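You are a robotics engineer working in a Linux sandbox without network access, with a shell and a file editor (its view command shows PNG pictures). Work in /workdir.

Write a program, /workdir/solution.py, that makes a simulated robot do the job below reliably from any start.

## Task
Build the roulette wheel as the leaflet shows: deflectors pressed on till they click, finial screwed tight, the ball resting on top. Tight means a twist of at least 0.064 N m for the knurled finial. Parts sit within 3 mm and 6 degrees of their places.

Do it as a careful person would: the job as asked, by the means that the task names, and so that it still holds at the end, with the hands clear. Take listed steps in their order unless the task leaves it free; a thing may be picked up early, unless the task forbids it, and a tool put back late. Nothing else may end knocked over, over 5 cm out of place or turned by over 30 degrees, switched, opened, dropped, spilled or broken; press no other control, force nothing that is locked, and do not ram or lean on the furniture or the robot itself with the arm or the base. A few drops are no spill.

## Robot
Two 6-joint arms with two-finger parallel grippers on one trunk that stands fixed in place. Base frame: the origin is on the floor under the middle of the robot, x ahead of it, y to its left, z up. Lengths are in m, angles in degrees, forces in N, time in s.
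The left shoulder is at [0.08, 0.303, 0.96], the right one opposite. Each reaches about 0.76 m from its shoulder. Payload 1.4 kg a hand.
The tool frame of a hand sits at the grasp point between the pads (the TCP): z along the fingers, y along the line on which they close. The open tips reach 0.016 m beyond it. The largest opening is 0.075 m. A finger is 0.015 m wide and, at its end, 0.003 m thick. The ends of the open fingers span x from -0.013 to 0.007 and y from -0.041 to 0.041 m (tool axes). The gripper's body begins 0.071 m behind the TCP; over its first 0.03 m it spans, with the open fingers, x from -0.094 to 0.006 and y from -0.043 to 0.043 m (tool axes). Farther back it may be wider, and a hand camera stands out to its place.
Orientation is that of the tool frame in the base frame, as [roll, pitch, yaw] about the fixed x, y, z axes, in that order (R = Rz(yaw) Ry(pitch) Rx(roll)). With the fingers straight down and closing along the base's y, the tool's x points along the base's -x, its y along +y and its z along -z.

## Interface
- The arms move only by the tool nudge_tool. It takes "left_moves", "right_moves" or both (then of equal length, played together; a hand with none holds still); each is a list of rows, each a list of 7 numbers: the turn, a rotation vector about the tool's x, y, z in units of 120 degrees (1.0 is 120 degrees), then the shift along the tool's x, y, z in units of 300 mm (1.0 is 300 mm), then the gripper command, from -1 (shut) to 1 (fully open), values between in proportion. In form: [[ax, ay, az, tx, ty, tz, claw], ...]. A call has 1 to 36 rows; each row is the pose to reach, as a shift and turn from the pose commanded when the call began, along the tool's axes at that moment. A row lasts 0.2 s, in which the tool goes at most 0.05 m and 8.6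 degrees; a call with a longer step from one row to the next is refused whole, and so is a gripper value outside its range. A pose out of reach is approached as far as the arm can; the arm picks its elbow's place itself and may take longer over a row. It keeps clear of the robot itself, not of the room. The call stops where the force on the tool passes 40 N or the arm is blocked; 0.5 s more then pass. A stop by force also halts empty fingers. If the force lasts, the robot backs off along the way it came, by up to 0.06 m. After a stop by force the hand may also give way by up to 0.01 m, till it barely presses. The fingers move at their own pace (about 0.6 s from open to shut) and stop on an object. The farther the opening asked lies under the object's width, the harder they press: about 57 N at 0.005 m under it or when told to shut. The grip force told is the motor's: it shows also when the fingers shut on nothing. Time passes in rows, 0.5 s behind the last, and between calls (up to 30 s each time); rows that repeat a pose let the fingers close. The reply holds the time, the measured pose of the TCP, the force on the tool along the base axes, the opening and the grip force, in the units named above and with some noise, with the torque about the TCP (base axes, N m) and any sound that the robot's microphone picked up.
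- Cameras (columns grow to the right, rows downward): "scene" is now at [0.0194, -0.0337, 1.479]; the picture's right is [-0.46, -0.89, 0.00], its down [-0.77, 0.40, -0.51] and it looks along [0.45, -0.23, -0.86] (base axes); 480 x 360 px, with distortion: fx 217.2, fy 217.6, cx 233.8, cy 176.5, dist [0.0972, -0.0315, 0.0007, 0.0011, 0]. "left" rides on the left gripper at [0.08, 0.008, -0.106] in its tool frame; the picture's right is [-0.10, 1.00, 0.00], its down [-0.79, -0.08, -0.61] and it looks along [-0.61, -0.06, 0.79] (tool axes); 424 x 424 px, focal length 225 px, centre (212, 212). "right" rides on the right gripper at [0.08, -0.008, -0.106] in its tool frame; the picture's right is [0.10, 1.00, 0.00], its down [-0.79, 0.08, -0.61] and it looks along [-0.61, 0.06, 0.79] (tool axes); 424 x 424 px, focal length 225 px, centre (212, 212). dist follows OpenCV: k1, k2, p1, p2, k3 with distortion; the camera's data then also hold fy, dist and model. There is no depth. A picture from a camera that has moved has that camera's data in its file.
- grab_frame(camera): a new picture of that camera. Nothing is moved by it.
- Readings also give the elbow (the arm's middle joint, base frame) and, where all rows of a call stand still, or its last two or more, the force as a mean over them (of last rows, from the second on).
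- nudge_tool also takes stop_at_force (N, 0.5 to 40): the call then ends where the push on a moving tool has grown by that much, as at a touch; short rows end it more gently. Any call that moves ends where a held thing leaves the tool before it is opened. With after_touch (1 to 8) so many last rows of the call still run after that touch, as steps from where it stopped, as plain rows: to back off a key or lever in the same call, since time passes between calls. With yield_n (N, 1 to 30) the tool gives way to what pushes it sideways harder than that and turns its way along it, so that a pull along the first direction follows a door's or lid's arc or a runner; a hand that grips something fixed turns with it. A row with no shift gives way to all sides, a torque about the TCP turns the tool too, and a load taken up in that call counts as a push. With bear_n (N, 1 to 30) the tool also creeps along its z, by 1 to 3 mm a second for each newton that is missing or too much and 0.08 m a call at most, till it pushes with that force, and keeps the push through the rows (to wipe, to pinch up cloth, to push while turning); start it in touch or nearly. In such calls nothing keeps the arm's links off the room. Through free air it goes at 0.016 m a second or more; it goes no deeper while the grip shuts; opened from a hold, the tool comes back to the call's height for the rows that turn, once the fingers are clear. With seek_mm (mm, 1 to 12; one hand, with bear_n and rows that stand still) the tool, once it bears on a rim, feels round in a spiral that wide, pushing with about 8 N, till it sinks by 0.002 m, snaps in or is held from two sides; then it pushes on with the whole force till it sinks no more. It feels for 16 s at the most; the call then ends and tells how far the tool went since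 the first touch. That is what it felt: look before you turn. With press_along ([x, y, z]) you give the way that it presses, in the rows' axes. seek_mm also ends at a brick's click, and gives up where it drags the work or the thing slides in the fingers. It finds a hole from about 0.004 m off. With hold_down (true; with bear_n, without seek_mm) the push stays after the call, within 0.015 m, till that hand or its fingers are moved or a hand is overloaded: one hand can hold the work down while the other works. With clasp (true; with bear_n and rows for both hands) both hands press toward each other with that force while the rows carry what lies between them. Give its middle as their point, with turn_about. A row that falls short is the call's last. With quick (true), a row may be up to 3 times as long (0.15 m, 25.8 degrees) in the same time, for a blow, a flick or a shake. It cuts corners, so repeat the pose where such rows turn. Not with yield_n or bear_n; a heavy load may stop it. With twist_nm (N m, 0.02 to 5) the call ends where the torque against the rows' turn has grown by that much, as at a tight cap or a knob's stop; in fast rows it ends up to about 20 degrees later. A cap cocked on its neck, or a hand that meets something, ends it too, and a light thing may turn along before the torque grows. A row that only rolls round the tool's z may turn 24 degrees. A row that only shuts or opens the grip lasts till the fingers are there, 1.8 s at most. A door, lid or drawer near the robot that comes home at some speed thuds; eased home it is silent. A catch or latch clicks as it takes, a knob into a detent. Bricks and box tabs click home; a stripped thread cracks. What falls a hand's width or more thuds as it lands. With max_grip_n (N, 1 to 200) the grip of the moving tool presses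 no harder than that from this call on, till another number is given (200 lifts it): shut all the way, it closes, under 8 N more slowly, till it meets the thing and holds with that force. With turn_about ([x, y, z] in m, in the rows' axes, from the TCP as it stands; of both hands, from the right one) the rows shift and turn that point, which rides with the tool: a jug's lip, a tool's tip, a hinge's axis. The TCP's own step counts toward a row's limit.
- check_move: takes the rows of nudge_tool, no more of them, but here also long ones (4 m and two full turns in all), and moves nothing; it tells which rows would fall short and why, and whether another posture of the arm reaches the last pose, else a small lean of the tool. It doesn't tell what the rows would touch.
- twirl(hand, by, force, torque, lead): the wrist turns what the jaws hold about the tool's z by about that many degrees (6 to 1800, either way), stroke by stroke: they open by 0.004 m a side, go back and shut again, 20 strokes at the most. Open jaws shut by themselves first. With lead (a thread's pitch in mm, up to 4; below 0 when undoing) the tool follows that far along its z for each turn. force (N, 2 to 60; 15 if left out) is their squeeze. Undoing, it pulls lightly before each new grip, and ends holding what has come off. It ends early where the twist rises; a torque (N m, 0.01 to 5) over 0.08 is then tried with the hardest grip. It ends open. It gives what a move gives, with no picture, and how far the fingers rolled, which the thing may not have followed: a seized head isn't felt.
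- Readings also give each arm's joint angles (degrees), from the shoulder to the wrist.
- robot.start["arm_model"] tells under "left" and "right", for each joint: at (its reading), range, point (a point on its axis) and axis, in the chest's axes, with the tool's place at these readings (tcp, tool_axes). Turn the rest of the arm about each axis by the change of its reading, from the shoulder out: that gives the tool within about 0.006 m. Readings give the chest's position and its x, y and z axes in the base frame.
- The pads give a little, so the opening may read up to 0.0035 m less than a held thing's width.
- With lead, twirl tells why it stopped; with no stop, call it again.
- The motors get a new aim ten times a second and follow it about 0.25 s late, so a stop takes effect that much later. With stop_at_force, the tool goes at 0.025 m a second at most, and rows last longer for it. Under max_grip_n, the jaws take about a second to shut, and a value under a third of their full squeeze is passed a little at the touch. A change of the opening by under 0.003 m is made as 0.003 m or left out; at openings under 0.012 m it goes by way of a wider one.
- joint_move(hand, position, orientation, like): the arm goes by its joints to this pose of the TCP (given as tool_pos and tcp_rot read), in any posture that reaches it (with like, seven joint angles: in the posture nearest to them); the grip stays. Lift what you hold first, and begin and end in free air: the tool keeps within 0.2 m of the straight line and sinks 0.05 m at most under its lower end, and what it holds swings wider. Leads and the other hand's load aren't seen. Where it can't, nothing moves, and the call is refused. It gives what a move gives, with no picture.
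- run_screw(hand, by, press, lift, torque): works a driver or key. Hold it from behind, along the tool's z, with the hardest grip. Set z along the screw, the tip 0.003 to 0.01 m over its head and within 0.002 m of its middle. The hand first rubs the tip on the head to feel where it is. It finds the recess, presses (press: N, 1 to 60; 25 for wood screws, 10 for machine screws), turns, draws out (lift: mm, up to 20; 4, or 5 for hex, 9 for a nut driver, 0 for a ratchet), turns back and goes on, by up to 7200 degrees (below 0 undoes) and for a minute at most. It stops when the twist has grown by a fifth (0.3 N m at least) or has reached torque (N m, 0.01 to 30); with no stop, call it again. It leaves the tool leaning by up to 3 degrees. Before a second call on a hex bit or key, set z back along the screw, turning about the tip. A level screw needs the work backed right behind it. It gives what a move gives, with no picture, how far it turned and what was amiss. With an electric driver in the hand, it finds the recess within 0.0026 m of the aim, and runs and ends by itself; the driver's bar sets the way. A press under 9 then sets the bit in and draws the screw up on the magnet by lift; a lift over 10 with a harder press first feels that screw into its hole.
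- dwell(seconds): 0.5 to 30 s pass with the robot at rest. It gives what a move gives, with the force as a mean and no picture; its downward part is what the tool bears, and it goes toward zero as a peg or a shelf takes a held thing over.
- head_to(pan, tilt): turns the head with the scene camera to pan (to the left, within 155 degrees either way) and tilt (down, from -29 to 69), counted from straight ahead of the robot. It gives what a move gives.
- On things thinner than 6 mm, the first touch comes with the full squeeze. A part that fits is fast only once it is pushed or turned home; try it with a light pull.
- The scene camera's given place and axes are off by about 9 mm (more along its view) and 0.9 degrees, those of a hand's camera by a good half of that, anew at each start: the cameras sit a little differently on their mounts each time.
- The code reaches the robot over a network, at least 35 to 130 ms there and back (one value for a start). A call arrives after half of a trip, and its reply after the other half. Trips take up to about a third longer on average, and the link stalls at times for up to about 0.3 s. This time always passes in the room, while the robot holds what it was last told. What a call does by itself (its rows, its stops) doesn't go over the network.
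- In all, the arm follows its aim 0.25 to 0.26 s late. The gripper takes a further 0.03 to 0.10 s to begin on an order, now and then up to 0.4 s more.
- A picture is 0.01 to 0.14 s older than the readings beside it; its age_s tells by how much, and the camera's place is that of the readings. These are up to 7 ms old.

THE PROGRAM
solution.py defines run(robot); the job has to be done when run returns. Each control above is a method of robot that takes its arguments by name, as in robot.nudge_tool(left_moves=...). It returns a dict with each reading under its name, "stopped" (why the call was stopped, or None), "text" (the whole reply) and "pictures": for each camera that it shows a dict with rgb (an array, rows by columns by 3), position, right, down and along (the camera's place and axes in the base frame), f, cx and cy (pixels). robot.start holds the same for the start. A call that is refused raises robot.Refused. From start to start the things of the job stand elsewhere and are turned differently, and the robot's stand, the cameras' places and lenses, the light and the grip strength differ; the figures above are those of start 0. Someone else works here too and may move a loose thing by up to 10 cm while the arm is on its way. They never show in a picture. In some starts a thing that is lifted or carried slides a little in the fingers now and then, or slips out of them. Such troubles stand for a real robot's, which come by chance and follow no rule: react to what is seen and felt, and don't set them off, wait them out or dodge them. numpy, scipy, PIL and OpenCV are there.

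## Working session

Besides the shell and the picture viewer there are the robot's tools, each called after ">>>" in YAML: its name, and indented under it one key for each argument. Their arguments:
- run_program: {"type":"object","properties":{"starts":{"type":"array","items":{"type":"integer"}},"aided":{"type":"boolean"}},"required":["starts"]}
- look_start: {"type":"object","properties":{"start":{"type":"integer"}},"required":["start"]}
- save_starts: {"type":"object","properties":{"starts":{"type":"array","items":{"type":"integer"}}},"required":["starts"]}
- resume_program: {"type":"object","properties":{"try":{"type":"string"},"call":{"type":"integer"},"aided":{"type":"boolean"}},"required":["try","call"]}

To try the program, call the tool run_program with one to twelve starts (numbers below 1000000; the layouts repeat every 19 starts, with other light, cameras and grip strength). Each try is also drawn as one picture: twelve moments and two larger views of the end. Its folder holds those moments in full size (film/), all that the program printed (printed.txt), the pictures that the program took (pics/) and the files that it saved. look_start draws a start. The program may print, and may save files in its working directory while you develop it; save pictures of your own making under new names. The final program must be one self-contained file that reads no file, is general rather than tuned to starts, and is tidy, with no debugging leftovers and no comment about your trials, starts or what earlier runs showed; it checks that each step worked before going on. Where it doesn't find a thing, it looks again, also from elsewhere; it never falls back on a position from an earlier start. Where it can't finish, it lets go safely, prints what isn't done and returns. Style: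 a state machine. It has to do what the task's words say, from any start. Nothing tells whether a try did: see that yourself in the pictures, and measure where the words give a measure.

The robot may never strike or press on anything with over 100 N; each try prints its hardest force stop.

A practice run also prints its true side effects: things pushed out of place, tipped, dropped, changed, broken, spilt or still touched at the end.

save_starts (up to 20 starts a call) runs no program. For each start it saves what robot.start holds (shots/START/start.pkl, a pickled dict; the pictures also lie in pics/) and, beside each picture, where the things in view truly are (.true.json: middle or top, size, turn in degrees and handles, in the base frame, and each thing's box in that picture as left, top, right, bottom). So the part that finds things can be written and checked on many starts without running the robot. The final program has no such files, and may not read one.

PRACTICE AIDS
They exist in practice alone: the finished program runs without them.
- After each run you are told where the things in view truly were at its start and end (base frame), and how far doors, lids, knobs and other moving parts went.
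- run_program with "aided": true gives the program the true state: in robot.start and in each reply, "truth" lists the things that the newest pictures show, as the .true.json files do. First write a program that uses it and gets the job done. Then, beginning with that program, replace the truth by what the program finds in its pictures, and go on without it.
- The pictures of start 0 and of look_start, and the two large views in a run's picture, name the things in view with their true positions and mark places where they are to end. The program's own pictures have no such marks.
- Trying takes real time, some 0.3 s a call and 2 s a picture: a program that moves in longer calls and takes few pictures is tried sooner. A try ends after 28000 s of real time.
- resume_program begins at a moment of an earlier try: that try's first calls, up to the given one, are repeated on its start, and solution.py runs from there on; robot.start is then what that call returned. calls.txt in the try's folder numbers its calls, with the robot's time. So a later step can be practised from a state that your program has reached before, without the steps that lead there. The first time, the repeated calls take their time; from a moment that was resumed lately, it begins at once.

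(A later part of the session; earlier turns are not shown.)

```bash
cd /workdir && cat src/a_math.py src/a_trace.py src/b_shapes.py src/c_models.py
```

```text
"""Builds the roulette wheel of the leaflet.

Lengths are in metres and angles in radians.  A pose is a 4 x 4 matrix; "true" poses are those in
the table's frame, as the cameras measure them, "read" poses those that the motors report.
"""
import math
from dataclasses import dataclass
from enum import Enum

import cv2
import numpy as np
from scipy.spatial import ConvexHull, KDTree
from scipy.spatial.transform import Rotation

MM = 1e-3
DEG = math.pi / 180
TABLE = 0.735
PLATE_CORNER = np.array([0.16, 0.44, 0.85])    # of the plate on which the arms stand
UP = np.array([0.0, 0.0, 1.0])


# ------------------------------------------------------------------------------------ geometry

def norm(v):
    return np.linalg.norm(v, axis=-1)


def unit(v):
    return v / (norm(v)[..., None] + 1e-12)


def dot(a, b):
    return (a * b).sum(-1)


def wrap(angle, period=2 * math.pi):
    return (angle + period / 2) % period - period / 2


def heading(v):
    return np.arctan2(v[..., 1], v[..., 0])


def level(angle):
    """The horizontal unit vector with this heading."""
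    return np.stack([np.cos(angle), np.sin(angle), np.zeros_like(angle, float)], -1)


def rot(vector):
    vector = np.array(vector, float)
    return Rotation.from_rotvec(vector.reshape(-1, 3)).as_matrix().reshape(*vector.shape, 3)


def rotvec(R):
    return Rotation.from_matrix(R.reshape(-1, 3, 3).copy()).as_rotvec().reshape(R.shape[:-1])


def pose(p=(0, 0, 0), R=np.eye(3)):
    p = np.asarray(p, float)
    T = np.zeros(np.broadcast_shapes(p.shape[:-1], R.shape[:-2]) + (4, 4))
    T[..., :3, :3], T[..., :3, 3], T[..., 3, 3] = R, p, 1
    return T


def pos(T):
    return T[..., :3, 3]


def axes(T):
    return T[..., :3, :3]


def inv(T):
    R = np.swapaxes(axes(T), -1, -2)
    return pose(-(R @ T[..., :3, 3:])[..., 0], R)


def apply(T, points):
    return points @ np.swapaxes(axes(T), -1, -2) + T[..., None, :3, 3]


def moved(T, step):
    """T shifted by step[:3] and turned about its own origin by step[3:], in the outer axes."""
    step = np.asarray(step, float)
    return pose(pos(T) + step[..., :3], rot(step[..., 3:]) @ axes(T))


def gap(A, B):
    """The step that takes pose B to pose A."""
    return np.concatenate([pos(A) - pos(B), rotvec(axes(A) @ np.swapaxes(axes(B), -1, -2))], -1)


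def raised(T, height):
    return pose(pos(T) + np.multiply.outer(height, UP), axes(T))


def upright(p, yaw=0.0):
    return pose(p, rot(np.multiply.outer(yaw, UP)))


def tilt_of(T):
    return math.acos(np.clip(T[2, 2], -1, 1))


def hand_axes(yaw, pitch):
    """Fingers down, then tipped by pitch towards the heading yaw; the camera is on the other side."""
    yaw, pitch = np.broadcast_arrays(np.asarray(yaw, float), np.asarray(pitch, float))
    y = level(yaw + math.pi / 2)
    z = np.sin(pitch)[..., None] * level(yaw) - np.cos(pitch)[..., None] * UP
    return np.stack([np.cross(y, z), y, z], -1)


def grid(*ranges):
    return np.stack(np.meshgrid(*ranges, indexing='ij'), -1).reshape(-1, len(ranges))


def steps(reach, step):
    count = round(reach / step)
    return np.arange(-count, count + 1) * step


def spread(shift, turn):
    return np.repeat([shift, turn], 3).astype(float)


# ---------------------------------------------------------------------------------- kinematics

class Chain:
    """One arm's six joints: swing, shoulder, elbow, wrist pitch, wrist yaw and roll."""
    SHOULDER, UPPER, FORE, ELBOW_BEND, WRIST = 0.02, 0.264, 0.2523, 13.77 * DEG, 0.0741
    TOOL, CAMERA = np.array([0.044, 0.0, 0.1663]), np.array([0.1, 0.0, -0.125])
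    HAND = np.vstack([grid([-0.094, 0.006], [-0.046, 0.046], [-0.06]), grid([0], [-0.046, 0.046], [0.016])])
    LOW = np.array([-140, -88, 22, -88, -88, -118]) * DEG
    HIGH = np.array([140, 118, 175, 88, 88, 118]) * DEG
    MASSES = np.array([1.4, 1.0, 0.8, 0.9])

    def __init__(self, base):
        self.base = np.asarray(base, float)

    def frames(self, q):
        """The tool's pose, a point on each joint's axis, and the axes."""
        out, side = level(q[..., 0]), level(q[..., 0] + math.pi / 2)

        def along(angle):
            return np.sin(angle)[..., None] * out + np.cos(angle)[..., None] * UP

        shoulder = self.base + self.SHOULDER * out
        elbow = shoulder + self.UPPER * along(q[..., 1])
        wrist = elbow + self.FORE * along(q[..., 1] + q[..., 2] - self.ELBOW_BEND)
        link = along(q[..., 1:4].sum(-1))
        centre = wrist + self.WRIST * link
        hinge = np.cross(link, side)
        z = np.cos(q[..., 4:5]) * link + np.sin(q[..., 4:5]) * side
        x = -np.cos(q[..., 5:]) * hinge - np.sin(q[..., 5:]) * np.cross(z, hinge)
        R = np.stack([x, np.cross(z, x), z], -1)
        points = np.stack([self.base + 0 * out, shoulder, elbow, wrist, centre, centre], -2)
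        joints = np.stack([UP + 0 * out, side, side, side, hinge, z], -2)
        return pose(centre + R @ self.TOOL, R), points, joints

    def forward(self, q):
        return self.frames(q)[0]

    def jacobian(self, q):
        T, points, joints = self.frames(q)
        return np.hstack([np.cross(joints, pos(T) - points), joints]).T

    def weight_torques(self, q):
        T, points, joints = self.frames(q)
        p = np.moveaxis(points, -2, 0)
        centres = [(p[1] + p[2]) / 2, (p[2] + p[3]) / 2, p[4], (2 * p[4] + pos(T)) / 3]
        torques = np.zeros(q.shape)
        for centre, mass, last in zip(centres, self.MASSES, (2, 3, 4, 6)):
            torques[..., :last] -= 9.81 * mass * dot(np.cross(centre[..., None, :] - points, UP), joints)[..., :last]
        return torques

    def inverse(self, T):
        """Joint angles with the elbow up; out of reach, the elbow's angle leaves its range."""
        x, z = T[..., :3, 0], T[..., :3, 2]
        centre = pos(T) - axes(T) @ self.TOOL - self.base
        swing = heading(centre)
        out, side = level(swing), level(swing + math.pi / 2)
        lean = np.arctan2(dot(z, out), z[..., 2]) % (2 * math.pi)
        r = dot(centre, out) - self.SHOULDER - self.WRIST * np.sin(lean)
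        h = centre[..., 2] - self.WRIST * np.cos(lean)
        cosine = (r * r + h * h - self.UPPER ** 2 - self.FORE ** 2) / (2 * self.UPPER * self.FORE)
        bend = np.arccos(np.clip(cosine, -1, 1))
        shoulder = np.arctan2(r, h) - np.arctan2(self.FORE * np.sin(bend),
                                                 self.UPPER + self.FORE * np.cos(bend))
        elbow = bend + self.ELBOW_BEND - np.maximum(cosine - 1, 0)
        hinge = unit(np.cross(z, side))
        roll = np.arctan2(-dot(x, np.cross(z, hinge)), -dot(x, hinge))
        yaw = np.arcsin(np.clip(dot(z, side), -1, 1))
        return np.stack([swing, shoulder, elbow, lean - shoulder - elbow, yaw, roll], -1)

    def slack(self, q):
        """How far the joints are from the ends of their ranges, or from taking the hand to the robot's body.

        The camera also keeps out of the space right above the plate, from where it would see nothing else.
        """
        points = apply(self.forward(q), np.vstack([self.CAMERA, self.HAND]))
        beyond = np.stack([points[..., 0], abs(points[..., 1]), points[..., 2]], -1) - PLATE_CORNER
        room = np.min([norm(points[..., 0, :] - self.base) - 0.125, beyond[..., 1:, :].max(-1).min(-1) - 0.018,
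                       (beyond[..., 0, :] - 0.08 * UP).max(-1) - 0.03], 0)
        return np.minimum(np.minimum(q - self.LOW, self.HIGH - q).min(-1), room / 0.2)

    @staticmethod
    def strain(q):
        """A cost for a nearly straight elbow, at which the joints' friction reads as a great force."""
        return (np.maximum(52 * DEG - np.maximum(q[..., 2], 25 * DEG), 0) / (14 * DEG)) ** 3

    def bent(self, T):
        """Poses, drawn in where the elbow would be so straight that it gives way."""
        q = self.inverse(T)
        q[:, 2] = np.maximum(q[:, 2], self.ELBOW_BEND)
        return self.forward(q + np.outer(np.maximum(25 * DEG - q[:, 2], 0), [0, -0.49, 1, -0.51, 0, 0]))


def trace(*items):
    print(*[f'{x:.2f}' if isinstance(x, float) else x for x in items])


# -------------------------------------------------------------------------------------- shapes
# A solid tells its signed distance from points, and the edges that it shows to an eye, as rows of
# point, tangent and side: 1 or -1 where it is known which side of the edge is brighter, else 0.

NO_EDGES = np.zeros((0, 7))


def line_edge(a, b, spacing, side=0):
    count = max(1, round(norm(b - a) / spacing))
    points = a + np.outer((np.arange(count) + 0.5) / count, b - a)
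    return np.column_stack([points, np.tile(unit(b - a), (count, 1)), np.full(count, side)])


def ring_edge(radius, height, spacing, side=0):
    count = int(np.clip(2 * math.pi * radius / spacing, 10, 100))
    angle = np.arange(count) * 2 * math.pi / count
    return np.column_stack([radius * level(angle) + height * UP, level(angle + math.pi / 2),
                            np.full(count, side)])


def carry_edges(T, edges):
    return np.column_stack([apply(T, edges[:, :3]), edges[:, 3:6] @ axes(T).T, edges[:, 6]])


class Lathe:
    """A solid of revolution, from its outline: radius and height in mm, anticlockwise.

    A third number marks a corner that shows as an edge, and gives its side (1: brighter inside).
    """
    CELL, MARGIN = 0.1 * MM, 30

    def __init__(self, *outline, sides=True):
        self.sides = sides
        self.corners = np.array([c[:2] for c in outline], float) * MM
        self.creases = [(c[0] * MM, c[1] * MM, c[2]) for c in outline if len(c) > 2]
        cells = np.round(self.corners / self.CELL).astype(np.int32) + self.MARGIN
        cells[self.corners[:, 0] == 0, 0] = 0
        solid = np.zeros(cells.max(0)[::-1] + self.MARGIN, np.uint8)
        cv2.fillPoly(solid, [cells], 1)
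        self.map = self.CELL * (cv2.distanceTransform(1 - solid, cv2.DIST_L2, 5)
                                - cv2.distanceTransform(solid, cv2.DIST_L2, 5))
        self.points = np.vstack([ring_edge(r, z, 4 * MM)[:, :3] for r, z in self.corners])

    def distance(self, p):
        column = np.hypot(p[..., 0], p[..., 1]) / self.CELL + self.MARGIN
        row = p[..., 2] / self.CELL + self.MARGIN
        i, j = np.clip(row, 0, len(self.map) - 1), np.minimum(column, self.map.shape[1] - 1)
        near = self.map[(i + 0.5).astype(int), (j + 0.5).astype(int)]
        beyond = np.hypot(row - i, column - j) * self.CELL
        return np.where(beyond > 0, np.hypot(near, beyond), near)

    def edges(self, eye, spacing):
        found = [NO_EDGES] + [ring_edge(r, z, spacing, side) for r, z, side in self.creases]
        for (r0, z0), (r1, z1) in zip(self.corners, np.roll(self.corners, -1, 0)):
            if self.sides and z1 - z0 > 2 * MM:
                cosine = (r0 + (r1 - r0) / (z1 - z0) * (eye[2] - z0)) / max(norm(eye[:2]), 1e-6)
                for sign in (1, -1) if abs(cosine) < 1 else ():
                    out = level(heading(eye) + sign * math.acos(cosine))
                    found.append(line_edge(r0 * out + z0 * UP, r1 * out + z1 * UP, spacing))
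        return np.vstack(found)


class Block:
    """The convex hull of some corners, given in mm."""

    def __init__(self, corners, spacing=4 * MM):
        hull = ConvexHull(np.array(corners, float) * MM)
        self.corners = hull.points
        self.planes = np.unique(hull.equations.round(6), axis=0)
        self.creases = [hull.points[np.delete(hull.simplices[face], k)]
                        for face, others in enumerate(hull.neighbors) for k, other in enumerate(others)
                        if other > face and hull.equations[face, :3] @ hull.equations[other, :3] < 0.97]
        self.points = np.vstack([self.corners, self.edges(None, spacing)[:, :3]])

    def distance(self, p):
        return (p @ self.planes[:, :3].T + self.planes[:, 3]).max(-1)

    def edges(self, eye, spacing):
        return np.vstack([line_edge(a, b, spacing) for a, b in self.creases])


class Ball:
    def __init__(self, radius, side=0):
        self.radius, self.side = radius * MM, side
        self.points = self.radius * unit(np.array([p for p in np.ndindex(3, 3, 3) if p != (1, 1, 1)]) - 1.0)

    def distance(self, p):
        return norm(p) - self.radius

    def edges(self, eye, spacing):
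        height = self.radius ** 2 / max(norm(eye), 1.1 * self.radius)
        ring = ring_edge(math.sqrt(self.radius ** 2 - height ** 2), height, spacing, self.side)
        return carry_edges(pose(R=swing_onto(UP, eye)), ring)


class Wire:
    """Straight edges alone, for things whose volume does not matter."""

    def __init__(self, lines):
        self.lines = np.array(lines, float)
        self.points = self.lines.reshape(-1, 3)

    def distance(self, p):
        return np.ones(p.shape[:-1])

    def edges(self, eye, spacing):
        return np.vstack([line_edge(a, b, spacing) for a, b in self.lines])


def swing_onto(a, b):
    """The least rotation that turns direction a into direction b."""
    axis = np.cross(a, b)
    return rot(unit(axis) * np.arctan2(norm(axis), dot(a, b))[..., None])


class Shape:
    """A union of solids, each given alone or with its pose."""

    def __init__(self, *solids):
        self.solids = [s if isinstance(s, tuple) else (s, np.eye(4)) for s in solids]
        self.points = np.vstack([apply(T, solid.points) for solid, T in self.solids])
        self.centre = (self.points.min(0) + self.points.max(0)) / 2
        self.reach = norm(self.points - self.centre).max()

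    def distance(self, p):
        return np.min([solid.distance((p - pos(T)) @ axes(T)) for solid, T in self.solids], 0)

    def hides(self, points, eye):
        """Which of the points this shape hides from the eye."""
        ray = unit(eye - points)
        nearest = dot(self.centre - points, ray)
        half = np.sqrt(np.maximum(self.reach ** 2 - dot(self.centre - points, self.centre - points)
                                  + nearest ** 2, 0))
        enter, leave = np.maximum(nearest - half, 0), np.minimum(nearest + half, norm(eye - points))
        hidden = leave > enter
        along = enter[hidden, None] + np.outer((leave - enter)[hidden], np.linspace(0.08, 1, 40) ** 1.7)
        inside = self.distance(points[hidden, None] + along[..., None] * ray[hidden, None]) < -0.3 * MM
        hidden[hidden] = inside.any(1)
        return hidden

    def edges(self, eye, spacing):
        edges = np.vstack([carry_edges(T, solid.edges((eye - pos(T)) @ axes(T), spacing))
                           for solid, T in self.solids])
        return edges[~self.hides(edges[:, :3], eye)]


def box(xs, ys, zs):
    return [(x, y, z) for x in xs for y in ys for z in zs]


def at_mm(x, y, z, turn=(0, 0, 0)):
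    return pose(np.array([x, y, z]) * MM, rot(turn))


# ----------------------------------------------------------------- the kit, the leaflet, the hand

QUARTERS = np.arange(4) * math.pi / 2
PEG_RADIUS, PEG_BASE, SHOULDER, SPINDLE_TOP = 104 * MM, 50.4 * MM, 113 * MM, 124 * MM
RIM_RADIUS, RIM_BASE, RIM_WIDTH = 130.5 * MM, 55 * MM, 17 * MM

DISH = Lathe((0, 0), (120, 0), (136, 15), (139, 40), (139, 60), (132, 65), (124.2, 62, 1),
             (122, 53), (87.5, 43.8, -1), (87.5, 8), (0, 8), sides=False)
SPINDLE = Lathe((0, 8), (5, 8), (5, 112), (3, 114), (3, 124), (0, 124), sides=False)
PEGS = [(Lathe((0, -1), (5.55, -1), (5.55, 0, 0), (0, 0)), pose(PEG_RADIUS * level(a) + PEG_BASE * UP))
        for a in QUARTERS]
BOWL = Shape(DISH, SPINDLE, *PEGS)
BARE_BOWL, PEGS_ALONE = Shape(DISH), Shape(*PEGS)
LEAFLET = Shape(Block(box((-210, 210), (-96.5, 96.5), (0,)) + box((-210, 210), (56.5,), (265,)), 0.02))
PLATE = Shape(Block(grid([-1, 1], [-1, 1], [0.97, 1]) * PLATE_CORNER / MM, 0.02))

SPACER = Shape(Lathe((5.1, 0), (11.1, 0, 0), (11.2, 11.8, 0), (5.1, 11.4, -1)))
BEARING = Shape(Lathe((5, 0), (15.2, 0), (15.2, 10, 0), (11.9, 10, 0), (7.4, 10, 0), (4.9, 9.4, 0)))
WHEEL = Shape(Lathe((5, 0), (85, 0, 0), (85, 10, 0), (48.5, 10, 0), (12.2, 10), (12.2, 34, 0), (5, 34, 0)))
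CONE = Shape(Lathe((12.3, 0), (49, 0), (49, 2, 0), (18.3, 16, 0), (17.3, 28, 0), (12.3, 28, 0)))
TURRET = Shape(Lathe((5.2, 0), (18, 0, 0), (18, 2, 0), (10.7, 7.4, 0), (10.7, 21), (14.2, 23.5), (14.2, 25, 0),
                     (5.2, 25, 0)))
CROSS = Shape(
    Lathe((5.4, 0), (11, 0, 0), (11, 11, 0), (5.4, 11, 0)),
    *[(Lathe((0, 10), (2.5, 10), (2.5, 37), (0, 37)), pose(5.5 * MM * UP, swing_onto(UP, level(a))))
      for a in QUARTERS + math.pi / 4],
    *[(Ball(5), pose(40 * MM * level(a) + 5.5 * MM * UP)) for a in QUARTERS + math.pi / 4])
COLLAR = Shape(Lathe((5.3, 0), (9.9, 0, 0), (10, 6.9, 0), (5.3, 6.7, 0)))
FINIAL = Shape(Lathe((3, 0, 0), (8.8, 0, 0), (13.05, 2.4, 0), (13.05, 18.3, 0), (9, 24, 0), (5.6, 24, 0), (0, 18),
                     (0, 14), (3, 14)))
BALL = Shape((Ball(8.1, 1), at_mm(0, 0, 8)))
STAND = Shape(Lathe((0, 0), (16, 0), (16, 4, 0), (7.3, 4, 0), (7.3, 12, 0), (0, 9)))


def diamond(length, flank, width, height):
    return box((-length, length), (0,), (height,)) + box((-flank, flank), (-width, width), (height,))


DEFLECTOR = Shape(Block(diamond(12.7, 4.1, 6.2, 0) + diamond(12.7, 4.1, 6.2, 7) + diamond(9.3, 2.9, 4.4, 10.3)))

# The hand, in the tool's frame; a finger's y counts from its pad.
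FULL_OPENING, TIP = 0.075, 0.016
FINGER = Block([(6.4, 0, 16), (6.4, 3, 16), (-7.2, 0, 16), (-7.2, 3, 16), (6, 7.5, -11), (6, 23, -48),
                (9.4, 22, -56), (6, 0, -56), (-62, 0, -48), (-62, 20, -52)])
FINGER_LINES = np.array([[(5.8, 3.2, 13.4), (5.8, 6.8, -6.8)], [(5.8, 8.7, -13.8), (5.85, 21.25, -44.0)],
                         [(6.6, 22.45, -49.1), (9.0, 21.3, -54.2)], [(3.0, -0.4, 14.25), (-4.5, -0.2, 14.4)],
                         [(-9.6, -0.05, 11.75), (-40.3, 1.5, -23.4)]]) * MM
PALM_LINE = np.array([(4.4, -19, -75), (4.6, 34, -75)]) * MM
PALM = Block(box((-94, 6), (-46, 46), (-58, -101)), 8 * MM)
MOTOR = Block(box((-74, -14), (-30, 30), (-101, -200)), 15 * MM)
CAMERA = Block(box((103.5,), (-10, 10), (-124, -136)) + box((92,), (-24, 24), (-110, -140))
               + box((70,), (-28, 28), (-100, -140)), 8 * MM)
CAMERA_BAR = Block(box((-14, 80), (-12, 12), (-110, -122)), 10 * MM)


def sides(points, opening):
    """Points of one finger, for both fingers."""
    return [(points + [0, opening / 2, 0]) * [1, sign, 1] for sign in (1, -1)]


def hand_points(opening):
    return np.vstack(sides(FINGER.points, opening) + [b.points for b in (PALM, MOTOR, CAMERA, CAMERA_BAR)]
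                     + [grid(np.arange(-80, 0, 14), np.arange(-35, 36, 14), [-68]) * MM])


@dataclass(eq=False)
class Thing:
    """A shape at a place: on the table, or relative to the arm or thing that carries it."""
    shape: Shape
    place: np.ndarray = None
    carrier: object = None
    name: str = 'bowl'

    @property
    def pose(self):
        return self.carrier.pose @ self.place if self.carrier else self.place

    @property
    def centre(self):
        return apply(self.pose, self.shape.centre[None])[0]

    def local(self, points):
        T = self.pose
        return (points - pos(T)) @ axes(T)

    def hides(self, points, eye):
        return self.shape.hides(self.local(points), self.local(eye))

    def hand_over(self, carrier):
        T = self.pose
        self.carrier, self.place = carrier, inv(carrier.pose) @ T if carrier else T


def clearance(points, things, enough=0.03):
    """The least distance from the things for each set of points, told up to `enough`."""
    least = np.full(points.shape[:-1], float(enough))
    for thing in things:
        near = norm(points - thing.centre) < thing.shape.reach + enough
        if near.any():
            least[near] = np.minimum(least[near], thing.shape.distance(thing.local(points[near])))
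    return least.min(-1)


def orange(image):
    """From 0 to 1: how much a colour is that of light wood."""
    r, g, b = np.moveaxis(image, -1, 0)
    return np.clip(np.minimum((g - b) / 0.15, (r - g) / 0.12) / (r + 25), 0, 1) * np.clip(r / 70, 0, 1)


def brass(image):
    r, g, b = np.moveaxis(image, -1, 0)
    return np.clip(np.minimum(g - b - 0.8 * (r - g), 2 * (r - g) + g - b) / (r + 15) / 0.22 - 0.25, 0, 1)


def red(image):
    r, g, b = np.moveaxis(image, -1, 0)
    return np.clip(np.minimum((r - 2 * g + np.minimum(g, b)) / 0.25, (r - b) / 0.15 - 1.3 * (r + 25)) / (r + 25), 0, 1)


def green(image):
    r, g, b = np.moveaxis(image, -1, 0)
    return np.clip((g - np.maximum(r, b)) / (g + 25) / 0.15 - 0.3, 0, 1)


def white(image):
    return np.log(image.min(-1) + 10) / 1.2


def jagged(image):
    """Bare metal has no colour of its own, but it shows corners and glints."""
    light = cv2.GaussianBlur(np.log(image.mean(-1) + 30), (0, 0), 0.8)
    corners = np.sqrt(np.maximum(cv2.cornerMinEigenVal(light, 5), 0))
    glint = cv2.dilate(light, np.ones((9, 9))) - cv2.medianBlur(np.uint8(40 * light), 41) / 40
    return np.clip((corners - 2 * np.median(corners)) / 0.04, 0, 1) * np.clip(glint / 0.12 - 0.4, 0, 1)


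@dataclass(eq=False)
class Kind:
    """A kind of part: how it looks, how it is held and where it goes.  Lengths are given in mm."""
    name: str
    shape: Shape
    paint: object          # its colour,
    ring: tuple            # and the radius and height of a circle on it that shows this colour
    least: float           # the score from which a fit counts
    width: float           # between the fingers
    lows: tuple            # how far above its base the fingertips may be
    seat: float            # the height of its base in the bowl
    gate: float = 124      # the top of what it goes over
    copies: int = 36       # in how many turns it looks alike
    yaws: tuple = (0,)     # the ways to grip it within one such turn, in degrees
    leans: tuple = ()      # how else than flat it may lie, in degrees
    floors: tuple = (0,)   # how high above the table it may rest
    grip: float = 200      # the hardest grip on it, in N

    def __post_init__(self):
        self.ring, self.width, self.lows, self.seat, self.gate, self.floors = (
            np.multiply(length, MM) for length in (self.ring, self.width, self.lows, self.seat, self.gate, self.floors))
        self.period = 2 * math.pi / self.copies
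        self.radius, self.height = norm(self.shape.points[:, :2]).max(), self.shape.points[:, 2].max()
        pitches = [*range(-35, 63, 4)] + [-90, -70, -50, 75, 90, 105, 120] * (90 in self.leans)
        self.yaw, self.pitch, low = (grid(self.yaws, pitches, self.lows) * [DEG, DEG, 1]).T
        self.sideways = abs(self.pitch - 13 * DEG) > 50 * DEG    # only for a part that lies on its side
        R, edge = hand_axes(self.yaw, self.pitch), 3 * MM * np.clip(self.pitch / (20 * DEG), -1, 1) * ~self.sideways
        rise = np.where(self.sideways, self.height / 2, low + (6.8 * MM - abs(edge)) * abs(np.sin(self.pitch)))
        tips = np.outer(rise, UP) - edge[:, None] * R[..., 0] + 6 * MM * self.sideways[:, None] * R[..., 2]
        self.pinch = low - self.lows[0]
        self.drop = max(0.0, 0.046 - self.seat - self.lows[0])    # any deeper, the spindle would meet the palm
        self.angles = wrap(np.linspace(0, 2 * math.pi, self.copies if self.copies > 1 else 36, endpoint=False))
        self.turns = upright((0, 0, 0), self.angles)
        self.grasps = self.turns[:, None] @ pose(tips - TIP * R[..., 2], R)

    def rests(self, place, flat):
        """The poses in which it may lie at a place on the table: flat, or else leaning."""
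        yaws = np.arange(0, self.period - DEG, 12 * DEG) if self.copies > 1 else [0]
        leaning = np.multiply(self.leans, DEG), np.arange(12) * 30 * DEG
        lean, yaw, floor = grid(*(([0], yaws) if flat else leaning), self.floors).T
        R = rot(np.outer(yaw, UP)) @ rot(np.outer(lean, [0, 1, 0]))
        T = pose(place - R @ self.shape.centre, R)
        return raised(T, TABLE + floor - apply(T, self.shape.points)[..., 2].min(-1))


# The plainest come first: what is found is masked in the search for the rest.
KINDS = {kind.name: kind for kind in (
    Kind('wheel', WHEEL, red, (62, 10), 0.38, 24.4, (16, 27), 30, copies=1),
    Kind('cone', CONE, orange, (30, 10), 0.65, 35, (18,), 40, gate=64, leans=(9,), floors=(0, 10)),
    Kind('turret', TURRET, brass, (9, 13), 0.4, 28, (14,), 68, leans=(9, 24, 90)),
    Kind('finial', FINIAL, brass, (7, 12), 0.4, 26.2, (5,), 113, leans=(24, 90)),
    Kind('bearing', BEARING, red, (10, 10), 0.55, 30, (2.5,), 20),
    Kind('collar', COLLAR, red, (7.5, 7), 0.65, 20, (2,), 104, leans=(24, 40)),
    Kind('ball', BALL, white, (3, 16), 1.15, 16, (5,), 134.8, gate=134.8, floors=(10, 0), grip=16),
    Kind('spacer', SPACER, white, (8, 12), 0.8, 22, (2.5,), 8, leans=(90,)),
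    Kind('cross', CROSS, jagged, (9, 10), 0.3, 22.2, (2.5,), 93, copies=4),
    Kind('deflector', DEFLECTOR, jagged, (5, 7), 0.24, 12.4, (2,), 50.2, gate=56.2, copies=2, yaws=(0, 36, -36)))}


class Part(Thing):
    def __init__(self, kind):
        super().__init__(kind.shape)
        self.kind, self.name = kind, kind.name
        self.grasp = self.gripped = self.came_from = None
        self.inspected, self.tried = False, []    # looked at closely where it lies; the closing lines tried there

    @property
    def askew(self):
        """Whether it lies on its side or on something else."""
        return self.name != 'ball' and (tilt_of(self.pose) > 4 * DEG or self.pose[2, 3] > TABLE + 5 * MM)
```

```bash
cd /workdir && cat src/d_vision.py
```

```text
# -------------------------------------------------------------------------------------- vision

def sample(image, pixels):
    """Bilinear values of an image at an array of (column, row) positions."""
    flat = pixels.reshape(-1, 2).astype(np.float32)
    padded = np.vstack([flat, np.zeros((-len(flat) % 1024 + 1024, 2), np.float32)]).reshape(-1, 1024, 2)
    values = cv2.remap(image, padded, None, cv2.INTER_LINEAR, borderMode=cv2.BORDER_REPLICATE)
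    values = values.reshape(padded.size // 2, -1)
    return values[:len(flat)].reshape(*pixels.shape[:-1], values.shape[1])


def balanced(rgb):
    """A picture without its colour cast, which shows in what is nearly grey."""
    logs = np.log(rgb[::4, ::4].reshape(-1, 3) + 10.0)
    tints = logs - logs.mean(1, keepdims=True)
    greys = tints[(norm(tints) < 0.2) & (logs.mean(1) > 3)]
    return np.float32(rgb * np.exp(-np.median(greys, 0)) if len(greys) else rgb)


class View:
    """A picture with the pose of its pinhole camera."""

    def __init__(self, rgb, camera, focal, centre):
        self.image = balanced(rgb)
        self.camera, self.focal, self.centre = camera, focal, np.asarray(centre, float)
        self.open = np.zeros(rgb.shape[:2], np.uint8)
        self.open[3:-3, 3:-3] = 1
        self.fields = {}
        self.grain = 1.5 * np.median(np.abs(cv2.Laplacian(self.image, cv2.CV_32F))) / 4.5

    @property
    def eye(self):
        return pos(self.camera)

    def project(self, points):
        local = (points - self.eye) @ axes(self.camera)
        return local[..., :2] / np.maximum(local[..., 2:], 1e-3) * self.focal + self.centre

    def cover(self, points, margin=2):
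        """Leaves out the part of the picture that the convex hull of these points takes up."""
        hull = cv2.convexHull(np.int32(np.clip(self.project(points), -9999, 9999).round()))
        cv2.fillConvexPoly(self.open, hull, 0)
        cv2.polylines(self.open, [hull], True, 0, 2 * margin + 1)

    def cover_shape(self, shape, T, margin=3):
        for solid, place in shape.solids:
            points = apply(T @ place, solid.points)
            points = points[(points - self.eye) @ self.camera[:3, 2] > 0.02]
            if len(points):
                self.cover(points, margin)
        self.fields = {}

    def shows(self, pixels):
        return sample(self.open, pixels)[..., 0] > 0

    def in_sight(self, points, others):
        seen = self.shows(self.project(points))
        for other in others:
            seen[seen] = ~other.hides(points[seen], self.eye)
        return seen

    def takes_in(self, places, within=0.46):
        """Which places of the table it sees from near and steeply enough to tell small things."""
        near = norm(places - self.eye) < min(within, 2 * (self.eye[2] - TABLE))
        return near & (abs(self.project(places) - self.centre).max(-1) < self.centre.max())

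    def field(self, blur):
        """The direction of the edge at each pixel, as its doubled angle, whatever the contrast."""
        if blur not in self.fields:
            gx, gy = (cv2.Sobel(self.image, cv2.CV_32F, *d, scale=0.125) for d in ((1, 0), (0, 1)))
            xx, yy, xy = dot(gx, gx), dot(gy, gy), dot(gx, gy)
            energy = cv2.GaussianBlur(xx + yy, (0, 0), 1.5) + 2 + 4 * self.grain ** 2
            angles = np.dstack([xx - yy, 2 * xy]) * (self.open / energy)[..., None]
            self.fields[blur] = cv2.GaussianBlur(angles.astype(np.float32), (0, 0), blur)
        return self.fields[blur]

    def outline(self, shape, T, others=(), every=2.5, whole=False):
        """The edges that the shape shows at this pose, in its own frame, `every` pixels apart."""
        eye = (self.eye - pos(T)) @ axes(T)
        edges = shape.edges(eye, every * norm(eye - shape.centre) / self.focal)
        return edges if whole else edges[self.in_sight(apply(T, edges[:, :3]), others)]

    def trace(self, edges, T):
        """Pixels and normals of the edges; a normal points to the brighter side, where known."""
        pixels = self.project(apply(T, edges[:, :3]))
        along = unit(self.project(apply(T, edges[:, :3] + 1e-4 * edges[:, 3:6])) - pixels)
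        return pixels, along[..., ::-1] * [1, -1] * np.where(edges[:, 6:] < 0, -1, 1)

    def agreement(self, pixels, normals, blur):
        """From -1 to 1: how well the picture's edges run along the given ones."""
        f, (x, y) = sample(self.field(blur), pixels), np.moveaxis(normals, -1, 0)
        return f[..., 0] * (x * x - y * y) + f[..., 1] * 2 * x * y

    def score(self, edges, T, blur=0.7):
        return self.agreement(*self.trace(edges, T), blur).sum(-1) / max(len(edges), 1)

    def score_shifts(self, edges, T, shifts, blur):
        normals = self.trace(edges, T)[1]
        pixels = self.project(apply(T, edges[:, :3]) + shifts[:, None])
        return self.agreement(pixels, normals, blur).sum(-1) / max(len(edges), 1)

    def edge_offsets(self, pixels, normals, sided, reach):
        """How far along each normal the likeliest edge lies, and its strength."""
        span = np.arange(-reach - 1.5, reach + 1.51, 0.25)
        line = pixels[:, None] + span[:, None] * normals[:, None]
        across = normals[:, None, ::-1] * [1, -1]
        profile = sum(sample(self.image, line + k * across) for k in (-1, 0, 1)) / 3
        change, span = profile[:, 6:] - profile[:, :-6], span[3:-3]
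        strength = np.where(sided[:, None] & (change.sum(-1) < 0), 0, norm(change))
        peak = np.zeros(strength.shape, bool)
        peak[:, 2:-2] = (strength[:, 2:-2] >= strength[:, 1:-3]) & (strength[:, 2:-2] > strength[:, 3:-1])
        best = np.argmax(peak * np.sqrt(strength) * np.exp(-0.5 * (span / (0.8 * reach)) ** 2), 1)
        rows, found = np.arange(len(best)), best > 0
        a, b, c = (strength[rows, np.maximum(best, 2) + k] for k in (-2, 0, 2))
        return span[best] + 0.5 * np.clip(0.5 * (a - c) / np.minimum(a - 2 * b + c, -1e-6), -1, 1), b * found

    def equations(self, edges, T, reach):
        """Linear equations for the step that lays the edges on the picture's."""
        pixels, normals = self.trace(edges, T)
        offsets, strength = self.edge_offsets(pixels, normals, edges[:, 6] != 0, reach)
        points = apply(T, edges[:, :3])
        depth = (points - self.eye) @ self.camera[:3, 2]
        slope = np.column_stack([self.focal * normals, -dot(normals, pixels - self.centre)])
        slope = (slope / depth[:, None]) @ axes(self.camera).T
        weights = strength ** 2 / (strength ** 2 + (4 + 4 * self.grain) ** 2)
        return np.hstack([slope, np.cross(points - pos(T), slope)]), offsets, weights


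@dataclass
class Fit:
    pose: np.ndarray
    covariance: np.ndarray
    score: float
    count: int


def fit(sights, start, prior, covariance, reaches, others=(), noise=0.5):
    """Refines a pose on the edges in (view, shape) pairs, from a prior pose and its covariance."""
    T, known = start, np.linalg.inv(covariance)
    total = known
    for reach in reaches:
        outlines = [(view, view.outline(shape, T, others)) for view, shape in sights]
        if sum(len(edges) for _, edges in outlines) < 8:
            return Fit(start, covariance, 0.0, 0)
        J, offsets, weights = map(np.concatenate, zip(*[view.equations(edges, T, reach)
                                                        for view, edges in outlines if len(edges)]))
        step = np.zeros(6)
        for scale in np.linspace(1, 0.3, 4) * reach:
            w = weights / (1 + ((offsets - J @ step) / scale) ** 2) / noise ** 2
            total = known + (J.T * w) @ J
            step = np.linalg.solve(total, J.T @ (w * offsets) + known @ gap(prior, T))
        T = moved(T, step)
    score = sum(view.score(edges, T) * len(edges) for view, edges in outlines) / len(J)
    return Fit(T, np.linalg.inv(total), float(score), len(J))


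def search(view, shape, prior, covariance, others=(), count=1200):
    """The pose that fits best within the prior's spread: draws, keeps the best and draws round them."""
    size = view.focal * shape.reach / norm(view.eye - pos(prior))
    edges = view.outline(shape, prior, others, every=np.clip(size / 15, 2, 9))
    if len(edges) < 8:
        return Fit(prior, covariance, 0.0, 0)
    sizes, directions = np.linalg.eigh(covariance)
    root = (directions * np.sqrt(np.maximum(sizes, 0))).T
    draws = np.random.default_rng(0).normal(size=(count, 6))
    blur = float(np.clip(view.focal * math.sqrt(np.trace(covariance[:2, :2])) / norm(view.eye - pos(prior)) / 5, 1, 3))
    kept = np.zeros((1, 6))
    for scale in (1.6, 0.5, 0.2, 0.08):
        tried = np.resize(kept, draws.shape) + scale * draws
        scores = view.score(edges, moved(prior, tried @ root), round(max(1, blur * min(2 * scale, 1))))
        kept = tried[np.argsort(0.004 * dot(tried, tried) - scores)[:count // 40]]
    return fit([(view, shape)], moved(prior, kept[0] @ root), prior, covariance, (2.5, 1.5, 1.5), others)


def misreading(eye, thing, distrust=1):
    """The covariance of what a picture gets wrong about a thing, above all a small one's distance."""
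    ray = thing.centre - eye
    blur = 0.3 * norm(ray) / 225
    covariance = variances(spread(blur, blur / thing.shape.reach))
    covariance[:3, :3] += np.outer(ray, ray) * (distrust * blur / thing.shape.reach) ** 2
    return covariance


def variances(*sigmas):
    return np.diag(np.hstack(sigmas) ** 2)


def standing(shift, turn, rise=0.0):
    """The covariance of a pose that rests flat."""
    return variances([shift, shift, rise + 0.2 * MM, 0.1 * DEG, 0.1 * DEG, turn])


def camera_of(picture):
    R = np.column_stack([picture['right'], picture['down'], picture['along']])
    return pose(picture['position'], Rotation.from_matrix(R).as_matrix())


def head_view(picture):
    f, centre = picture['f'], np.array([picture['cx'], picture['cy']]) - 0.5
    lens = np.array([[f, 0, centre[0]], [0, picture.get('fy', f), centre[1]], [0, 0, 1]])
    square = np.array([[f, 0, centre[0]], [0, f, centre[1]], [0, 0, 1]])
    rgb = cv2.undistort(picture['rgb'], lens, np.asarray(picture.get('dist', np.zeros(5))), None, square)
    return View(rgb, camera_of(picture), f, centre)


def fit_mount(nominal, views):
    """The camera's pose on the hand, from the fingers' edges in its views."""
    sights = []
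    for view in views:
        lines = np.vstack(sides(FINGER_LINES, view.opening) + [PALM_LINE[None]])
        sights.append((View(view.image, np.eye(4), view.focal, view.centre), Shape(Wire(apply(inv(nominal), lines)))))
    shifts = grid(steps(9 * MM, MM), steps(9 * MM, MM), steps(24 * MM, 1.5 * MM))
    scores = sum(view.score_shifts(view.outline(shape, np.eye(4), every=7), np.eye(4), shifts, 1.5)
                 for view, shape in sights[:3])
    found = fit(sights, pose(shifts[scores.argmax()]), np.eye(4), variances(spread(8 * MM, 0.4 * DEG)),
                (3, 2, 1.5, 1.5))
    return nominal @ inv(found.pose), found.score


def spot_bowl(view):
    """The bowl in a picture from afar: a ring of light wood, dark within and without."""
    places = grid(np.arange(0.1, 1.0, 0.008), np.arange(-1.0, 1.0, 0.008), [TABLE])
    places = places[view.shows(view.project(places))]
    wood = (orange(view.image) * view.open).astype(np.float32)

    def share(radius, height):
        ring = radius * level(np.arange(24) * math.pi / 12) + height * UP
        return sample(wood, view.project(places[:, None] + ring)).mean((1, 2))

    scores = share(0.106, 0.052) - (share(0.06, 0.045) + share(0.155, 0.06)) / 2
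    T = pose(places[scores.argmax()])
    found = fit([(view, BOWL)], T, T, variances([0.03, 0.03, 2 * MM], [0.01] * 3), (3, 2, 1.5))
    return pos(found.pose), scores.max()


def spot_leaflet(view, bowl):
    """The leaflet behind the bowl: a bright leaning rectangle that faces it."""
    light = np.log(view.image.min(-1) + 20).astype(np.float32)
    u, v = grid(np.linspace(-1, 1, 9), np.linspace(-1, 1, 7)).T
    rim = np.maximum(abs(u), abs(v)) == 1

    def face(grow):
        up = 0.5 + v[rim] * (0.5 + grow / 0.306)
        return np.column_stack([u[rim] * (0.21 + grow), 0.153 * up - 0.0965, 0.265 * up])

    def contrast(T, width):
        inner, outer = (sample(light, view.project(apply(T, face(g))))[..., 0] for g in (-width, width))
        return np.clip(inner - outer, -0.3, 0.8).mean(-1)

    yaw, aside, back = grid(heading(bowl) - math.pi / 2 + steps(100, 4) * DEG,
                            steps(0.21, 0.015), np.arange(0.24, 0.44, 0.015)).T
    T = upright(bowl + aside[:, None] * level(yaw) + back[:, None] * level(yaw + math.pi / 2), yaw)
    best = T[contrast(T, 0.016).argmax()]
    for size, width in ((0.005, 0.009), (0.002, 0.005)):
        x, y, yaw = grid(steps(4, 1), steps(4, 1), steps(4, 1)).T * size
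        T = moved(best, np.column_stack([x, y, 0 * x, 0 * x, 0 * x, 4 * yaw]))
        scores = contrast(T, width)
        best = T[scores.argmax()]
    return best, scores.max()


def overlap(view, kind, T):
    """How well a kind's colour fills its outline at this pose, and nothing else near it."""
    shape, eye = kind.shape, (view.eye - pos(T)) @ axes(T)
    screen = shape.reach * grid(steps(1.4, 0.1), steps(1.4, 0.1), [-1])
    screen = shape.centre + screen @ swing_onto(UP, eye - shape.centre).T
    screen = screen[view.shows(view.project(apply(T, screen)))]
    inside, paint = shape.hides(screen, eye), kind.paint(sample(view.image, view.project(apply(T, screen))))
    if inside.all() or not inside.any():
        return 0.0
    painted = paint > (np.median(paint[inside]) + np.median(paint[~inside])) / 2
    return (inside & painted).sum() / (inside | painted).sum()


def judged(view, kind, found):
    """Bare metal is known by its edges alone, so these must fit better where it is than beside it.

    The brass parts have much the same edges, but differ in their outlines.
    """
    if kind.paint is brass and found.count:
        found.score += 2 * (overlap(view, kind, found.pose) - 0.75)
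    if kind.paint is jagged and found.count:
        beside = 0.012 * level(np.arange(48) * 7.5 * DEG)
        found.score -= max(view.score_shifts(view.outline(kind.shape, found.pose), found.pose, beside, 0.7).max(), 0)
    return found


def likely_places(view, kind, count):
    """Places on the table that have more of a kind's colour than their surroundings."""
    paint, ring = np.float32(kind.paint(view.image)), level(np.arange(20) * math.pi / 10)
    places = grid(view.eye[0] + steps(0.36, 3 * MM), view.eye[1] + steps(0.36, 3 * MM), [TABLE])
    places = places[view.takes_in(places)]

    def mean(radius):
        pixels = view.project(places[:, None] + radius * ring + kind.ring[1] * UP)
        shown = view.shows(pixels)
        return (sample(paint, pixels)[..., 0] * shown).sum(1) / np.maximum(shown.sum(1), 1), shown.mean(1)

    (inner, inner_shown), (outer, outer_shown) = mean(kind.ring[0]), mean(kind.radius + 8 * MM)
    contrast = (inner - outer) * (inner_shown > 0.55) * (outer_shown > 0.25)
    for _ in range(count):
        if contrast.max(initial=0) > 0.4:
            place = places[contrast.argmax()]
            contrast[norm(places - place) < np.clip(kind.radius, 0.02, 0.04)] = 0
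            yield place


def spot_part(view, kind, place):
    """The best fit of a kind of part near a place, however it rests there."""
    span = np.clip(0.6 * kind.shape.reach, 7 * MM, 15 * MM)
    shifts = grid(steps(span, 1.2 * MM), steps(span, 1.2 * MM), [0])
    every = np.clip(view.focal * kind.shape.reach / norm(view.eye - place) / 8, 2, 9)

    def coarse(T):
        scores = view.score_shifts(view.outline(kind.shape, T, every=every, whole=True), T, shifts, 1.0)
        return scores.max(), pose(pos(T) + shifts[scores.argmax()], axes(T))

    def fine(T, lean):
        found = fit([(view, kind.shape)], T, T, variances([4 * MM, 4 * MM, 3 * MM, lean, lean, 10 * DEG]),
                    (2.5, 1.5, 1.5))
        found.score *= min(1, found.count / (0.7 * len(view.outline(kind.shape, found.pose, whole=True))))
        return judged(view, kind, found)

    def best(flat):
        starts = sorted(map(coarse, kind.rests(place, flat)), key=lambda start: -start[0])
        return max((fine(T, (1 if flat else 8) * DEG) for _, T in starts[:2]), key=lambda found: found.score)

    flat = best(True)
    leaning = best(False) if kind.leans else flat
    return leaning if leaning.score > flat.score + 0.1 and tilt_of(leaning.pose) > 4 * DEG else flat


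def pockets(view, T, paint):
    """Angles round a wheel at this pose, and how much of a colour its pockets show there; NaN where hidden."""
    angles = np.arange(360) * DEG
    pixels = view.project(apply(T, np.multiply.outer([0.056, 0.061, 0.066], level(angles)) + 10 * MM * UP))
    return angles, np.where(view.shows(pixels), paint(sample(view.image, pixels)), np.nan).mean(0)


def green_pocket(view, T):
    """Where the green pocket lies on a wheel at this pose; None if it does not show."""
    angles, share = np.nan_to_num(pockets(view, T, green))
    near = abs(wrap(angles - angles[:, None])) < 8 * DEG
    sums = near @ share
    return heading((share * near[sums.argmax()]) @ level(angles)) if sums.max() > 4 else None


def wheel_turn(view, T):
    """How far a wheel is turned from this pose.  Without the green pocket, the red ones tell a small turn."""
    turn = green_pocket(view, T) or 0.0
    angles, share = pockets(view, T @ upright((0, 0, 0), turn), red)
    shown = np.isfinite(share)
    if shown.sum() < 40:
        return turn
    return turn + np.angle((share[shown] - share[shown].mean()) @ np.exp(18.5j * angles[shown])) / 18.5
```

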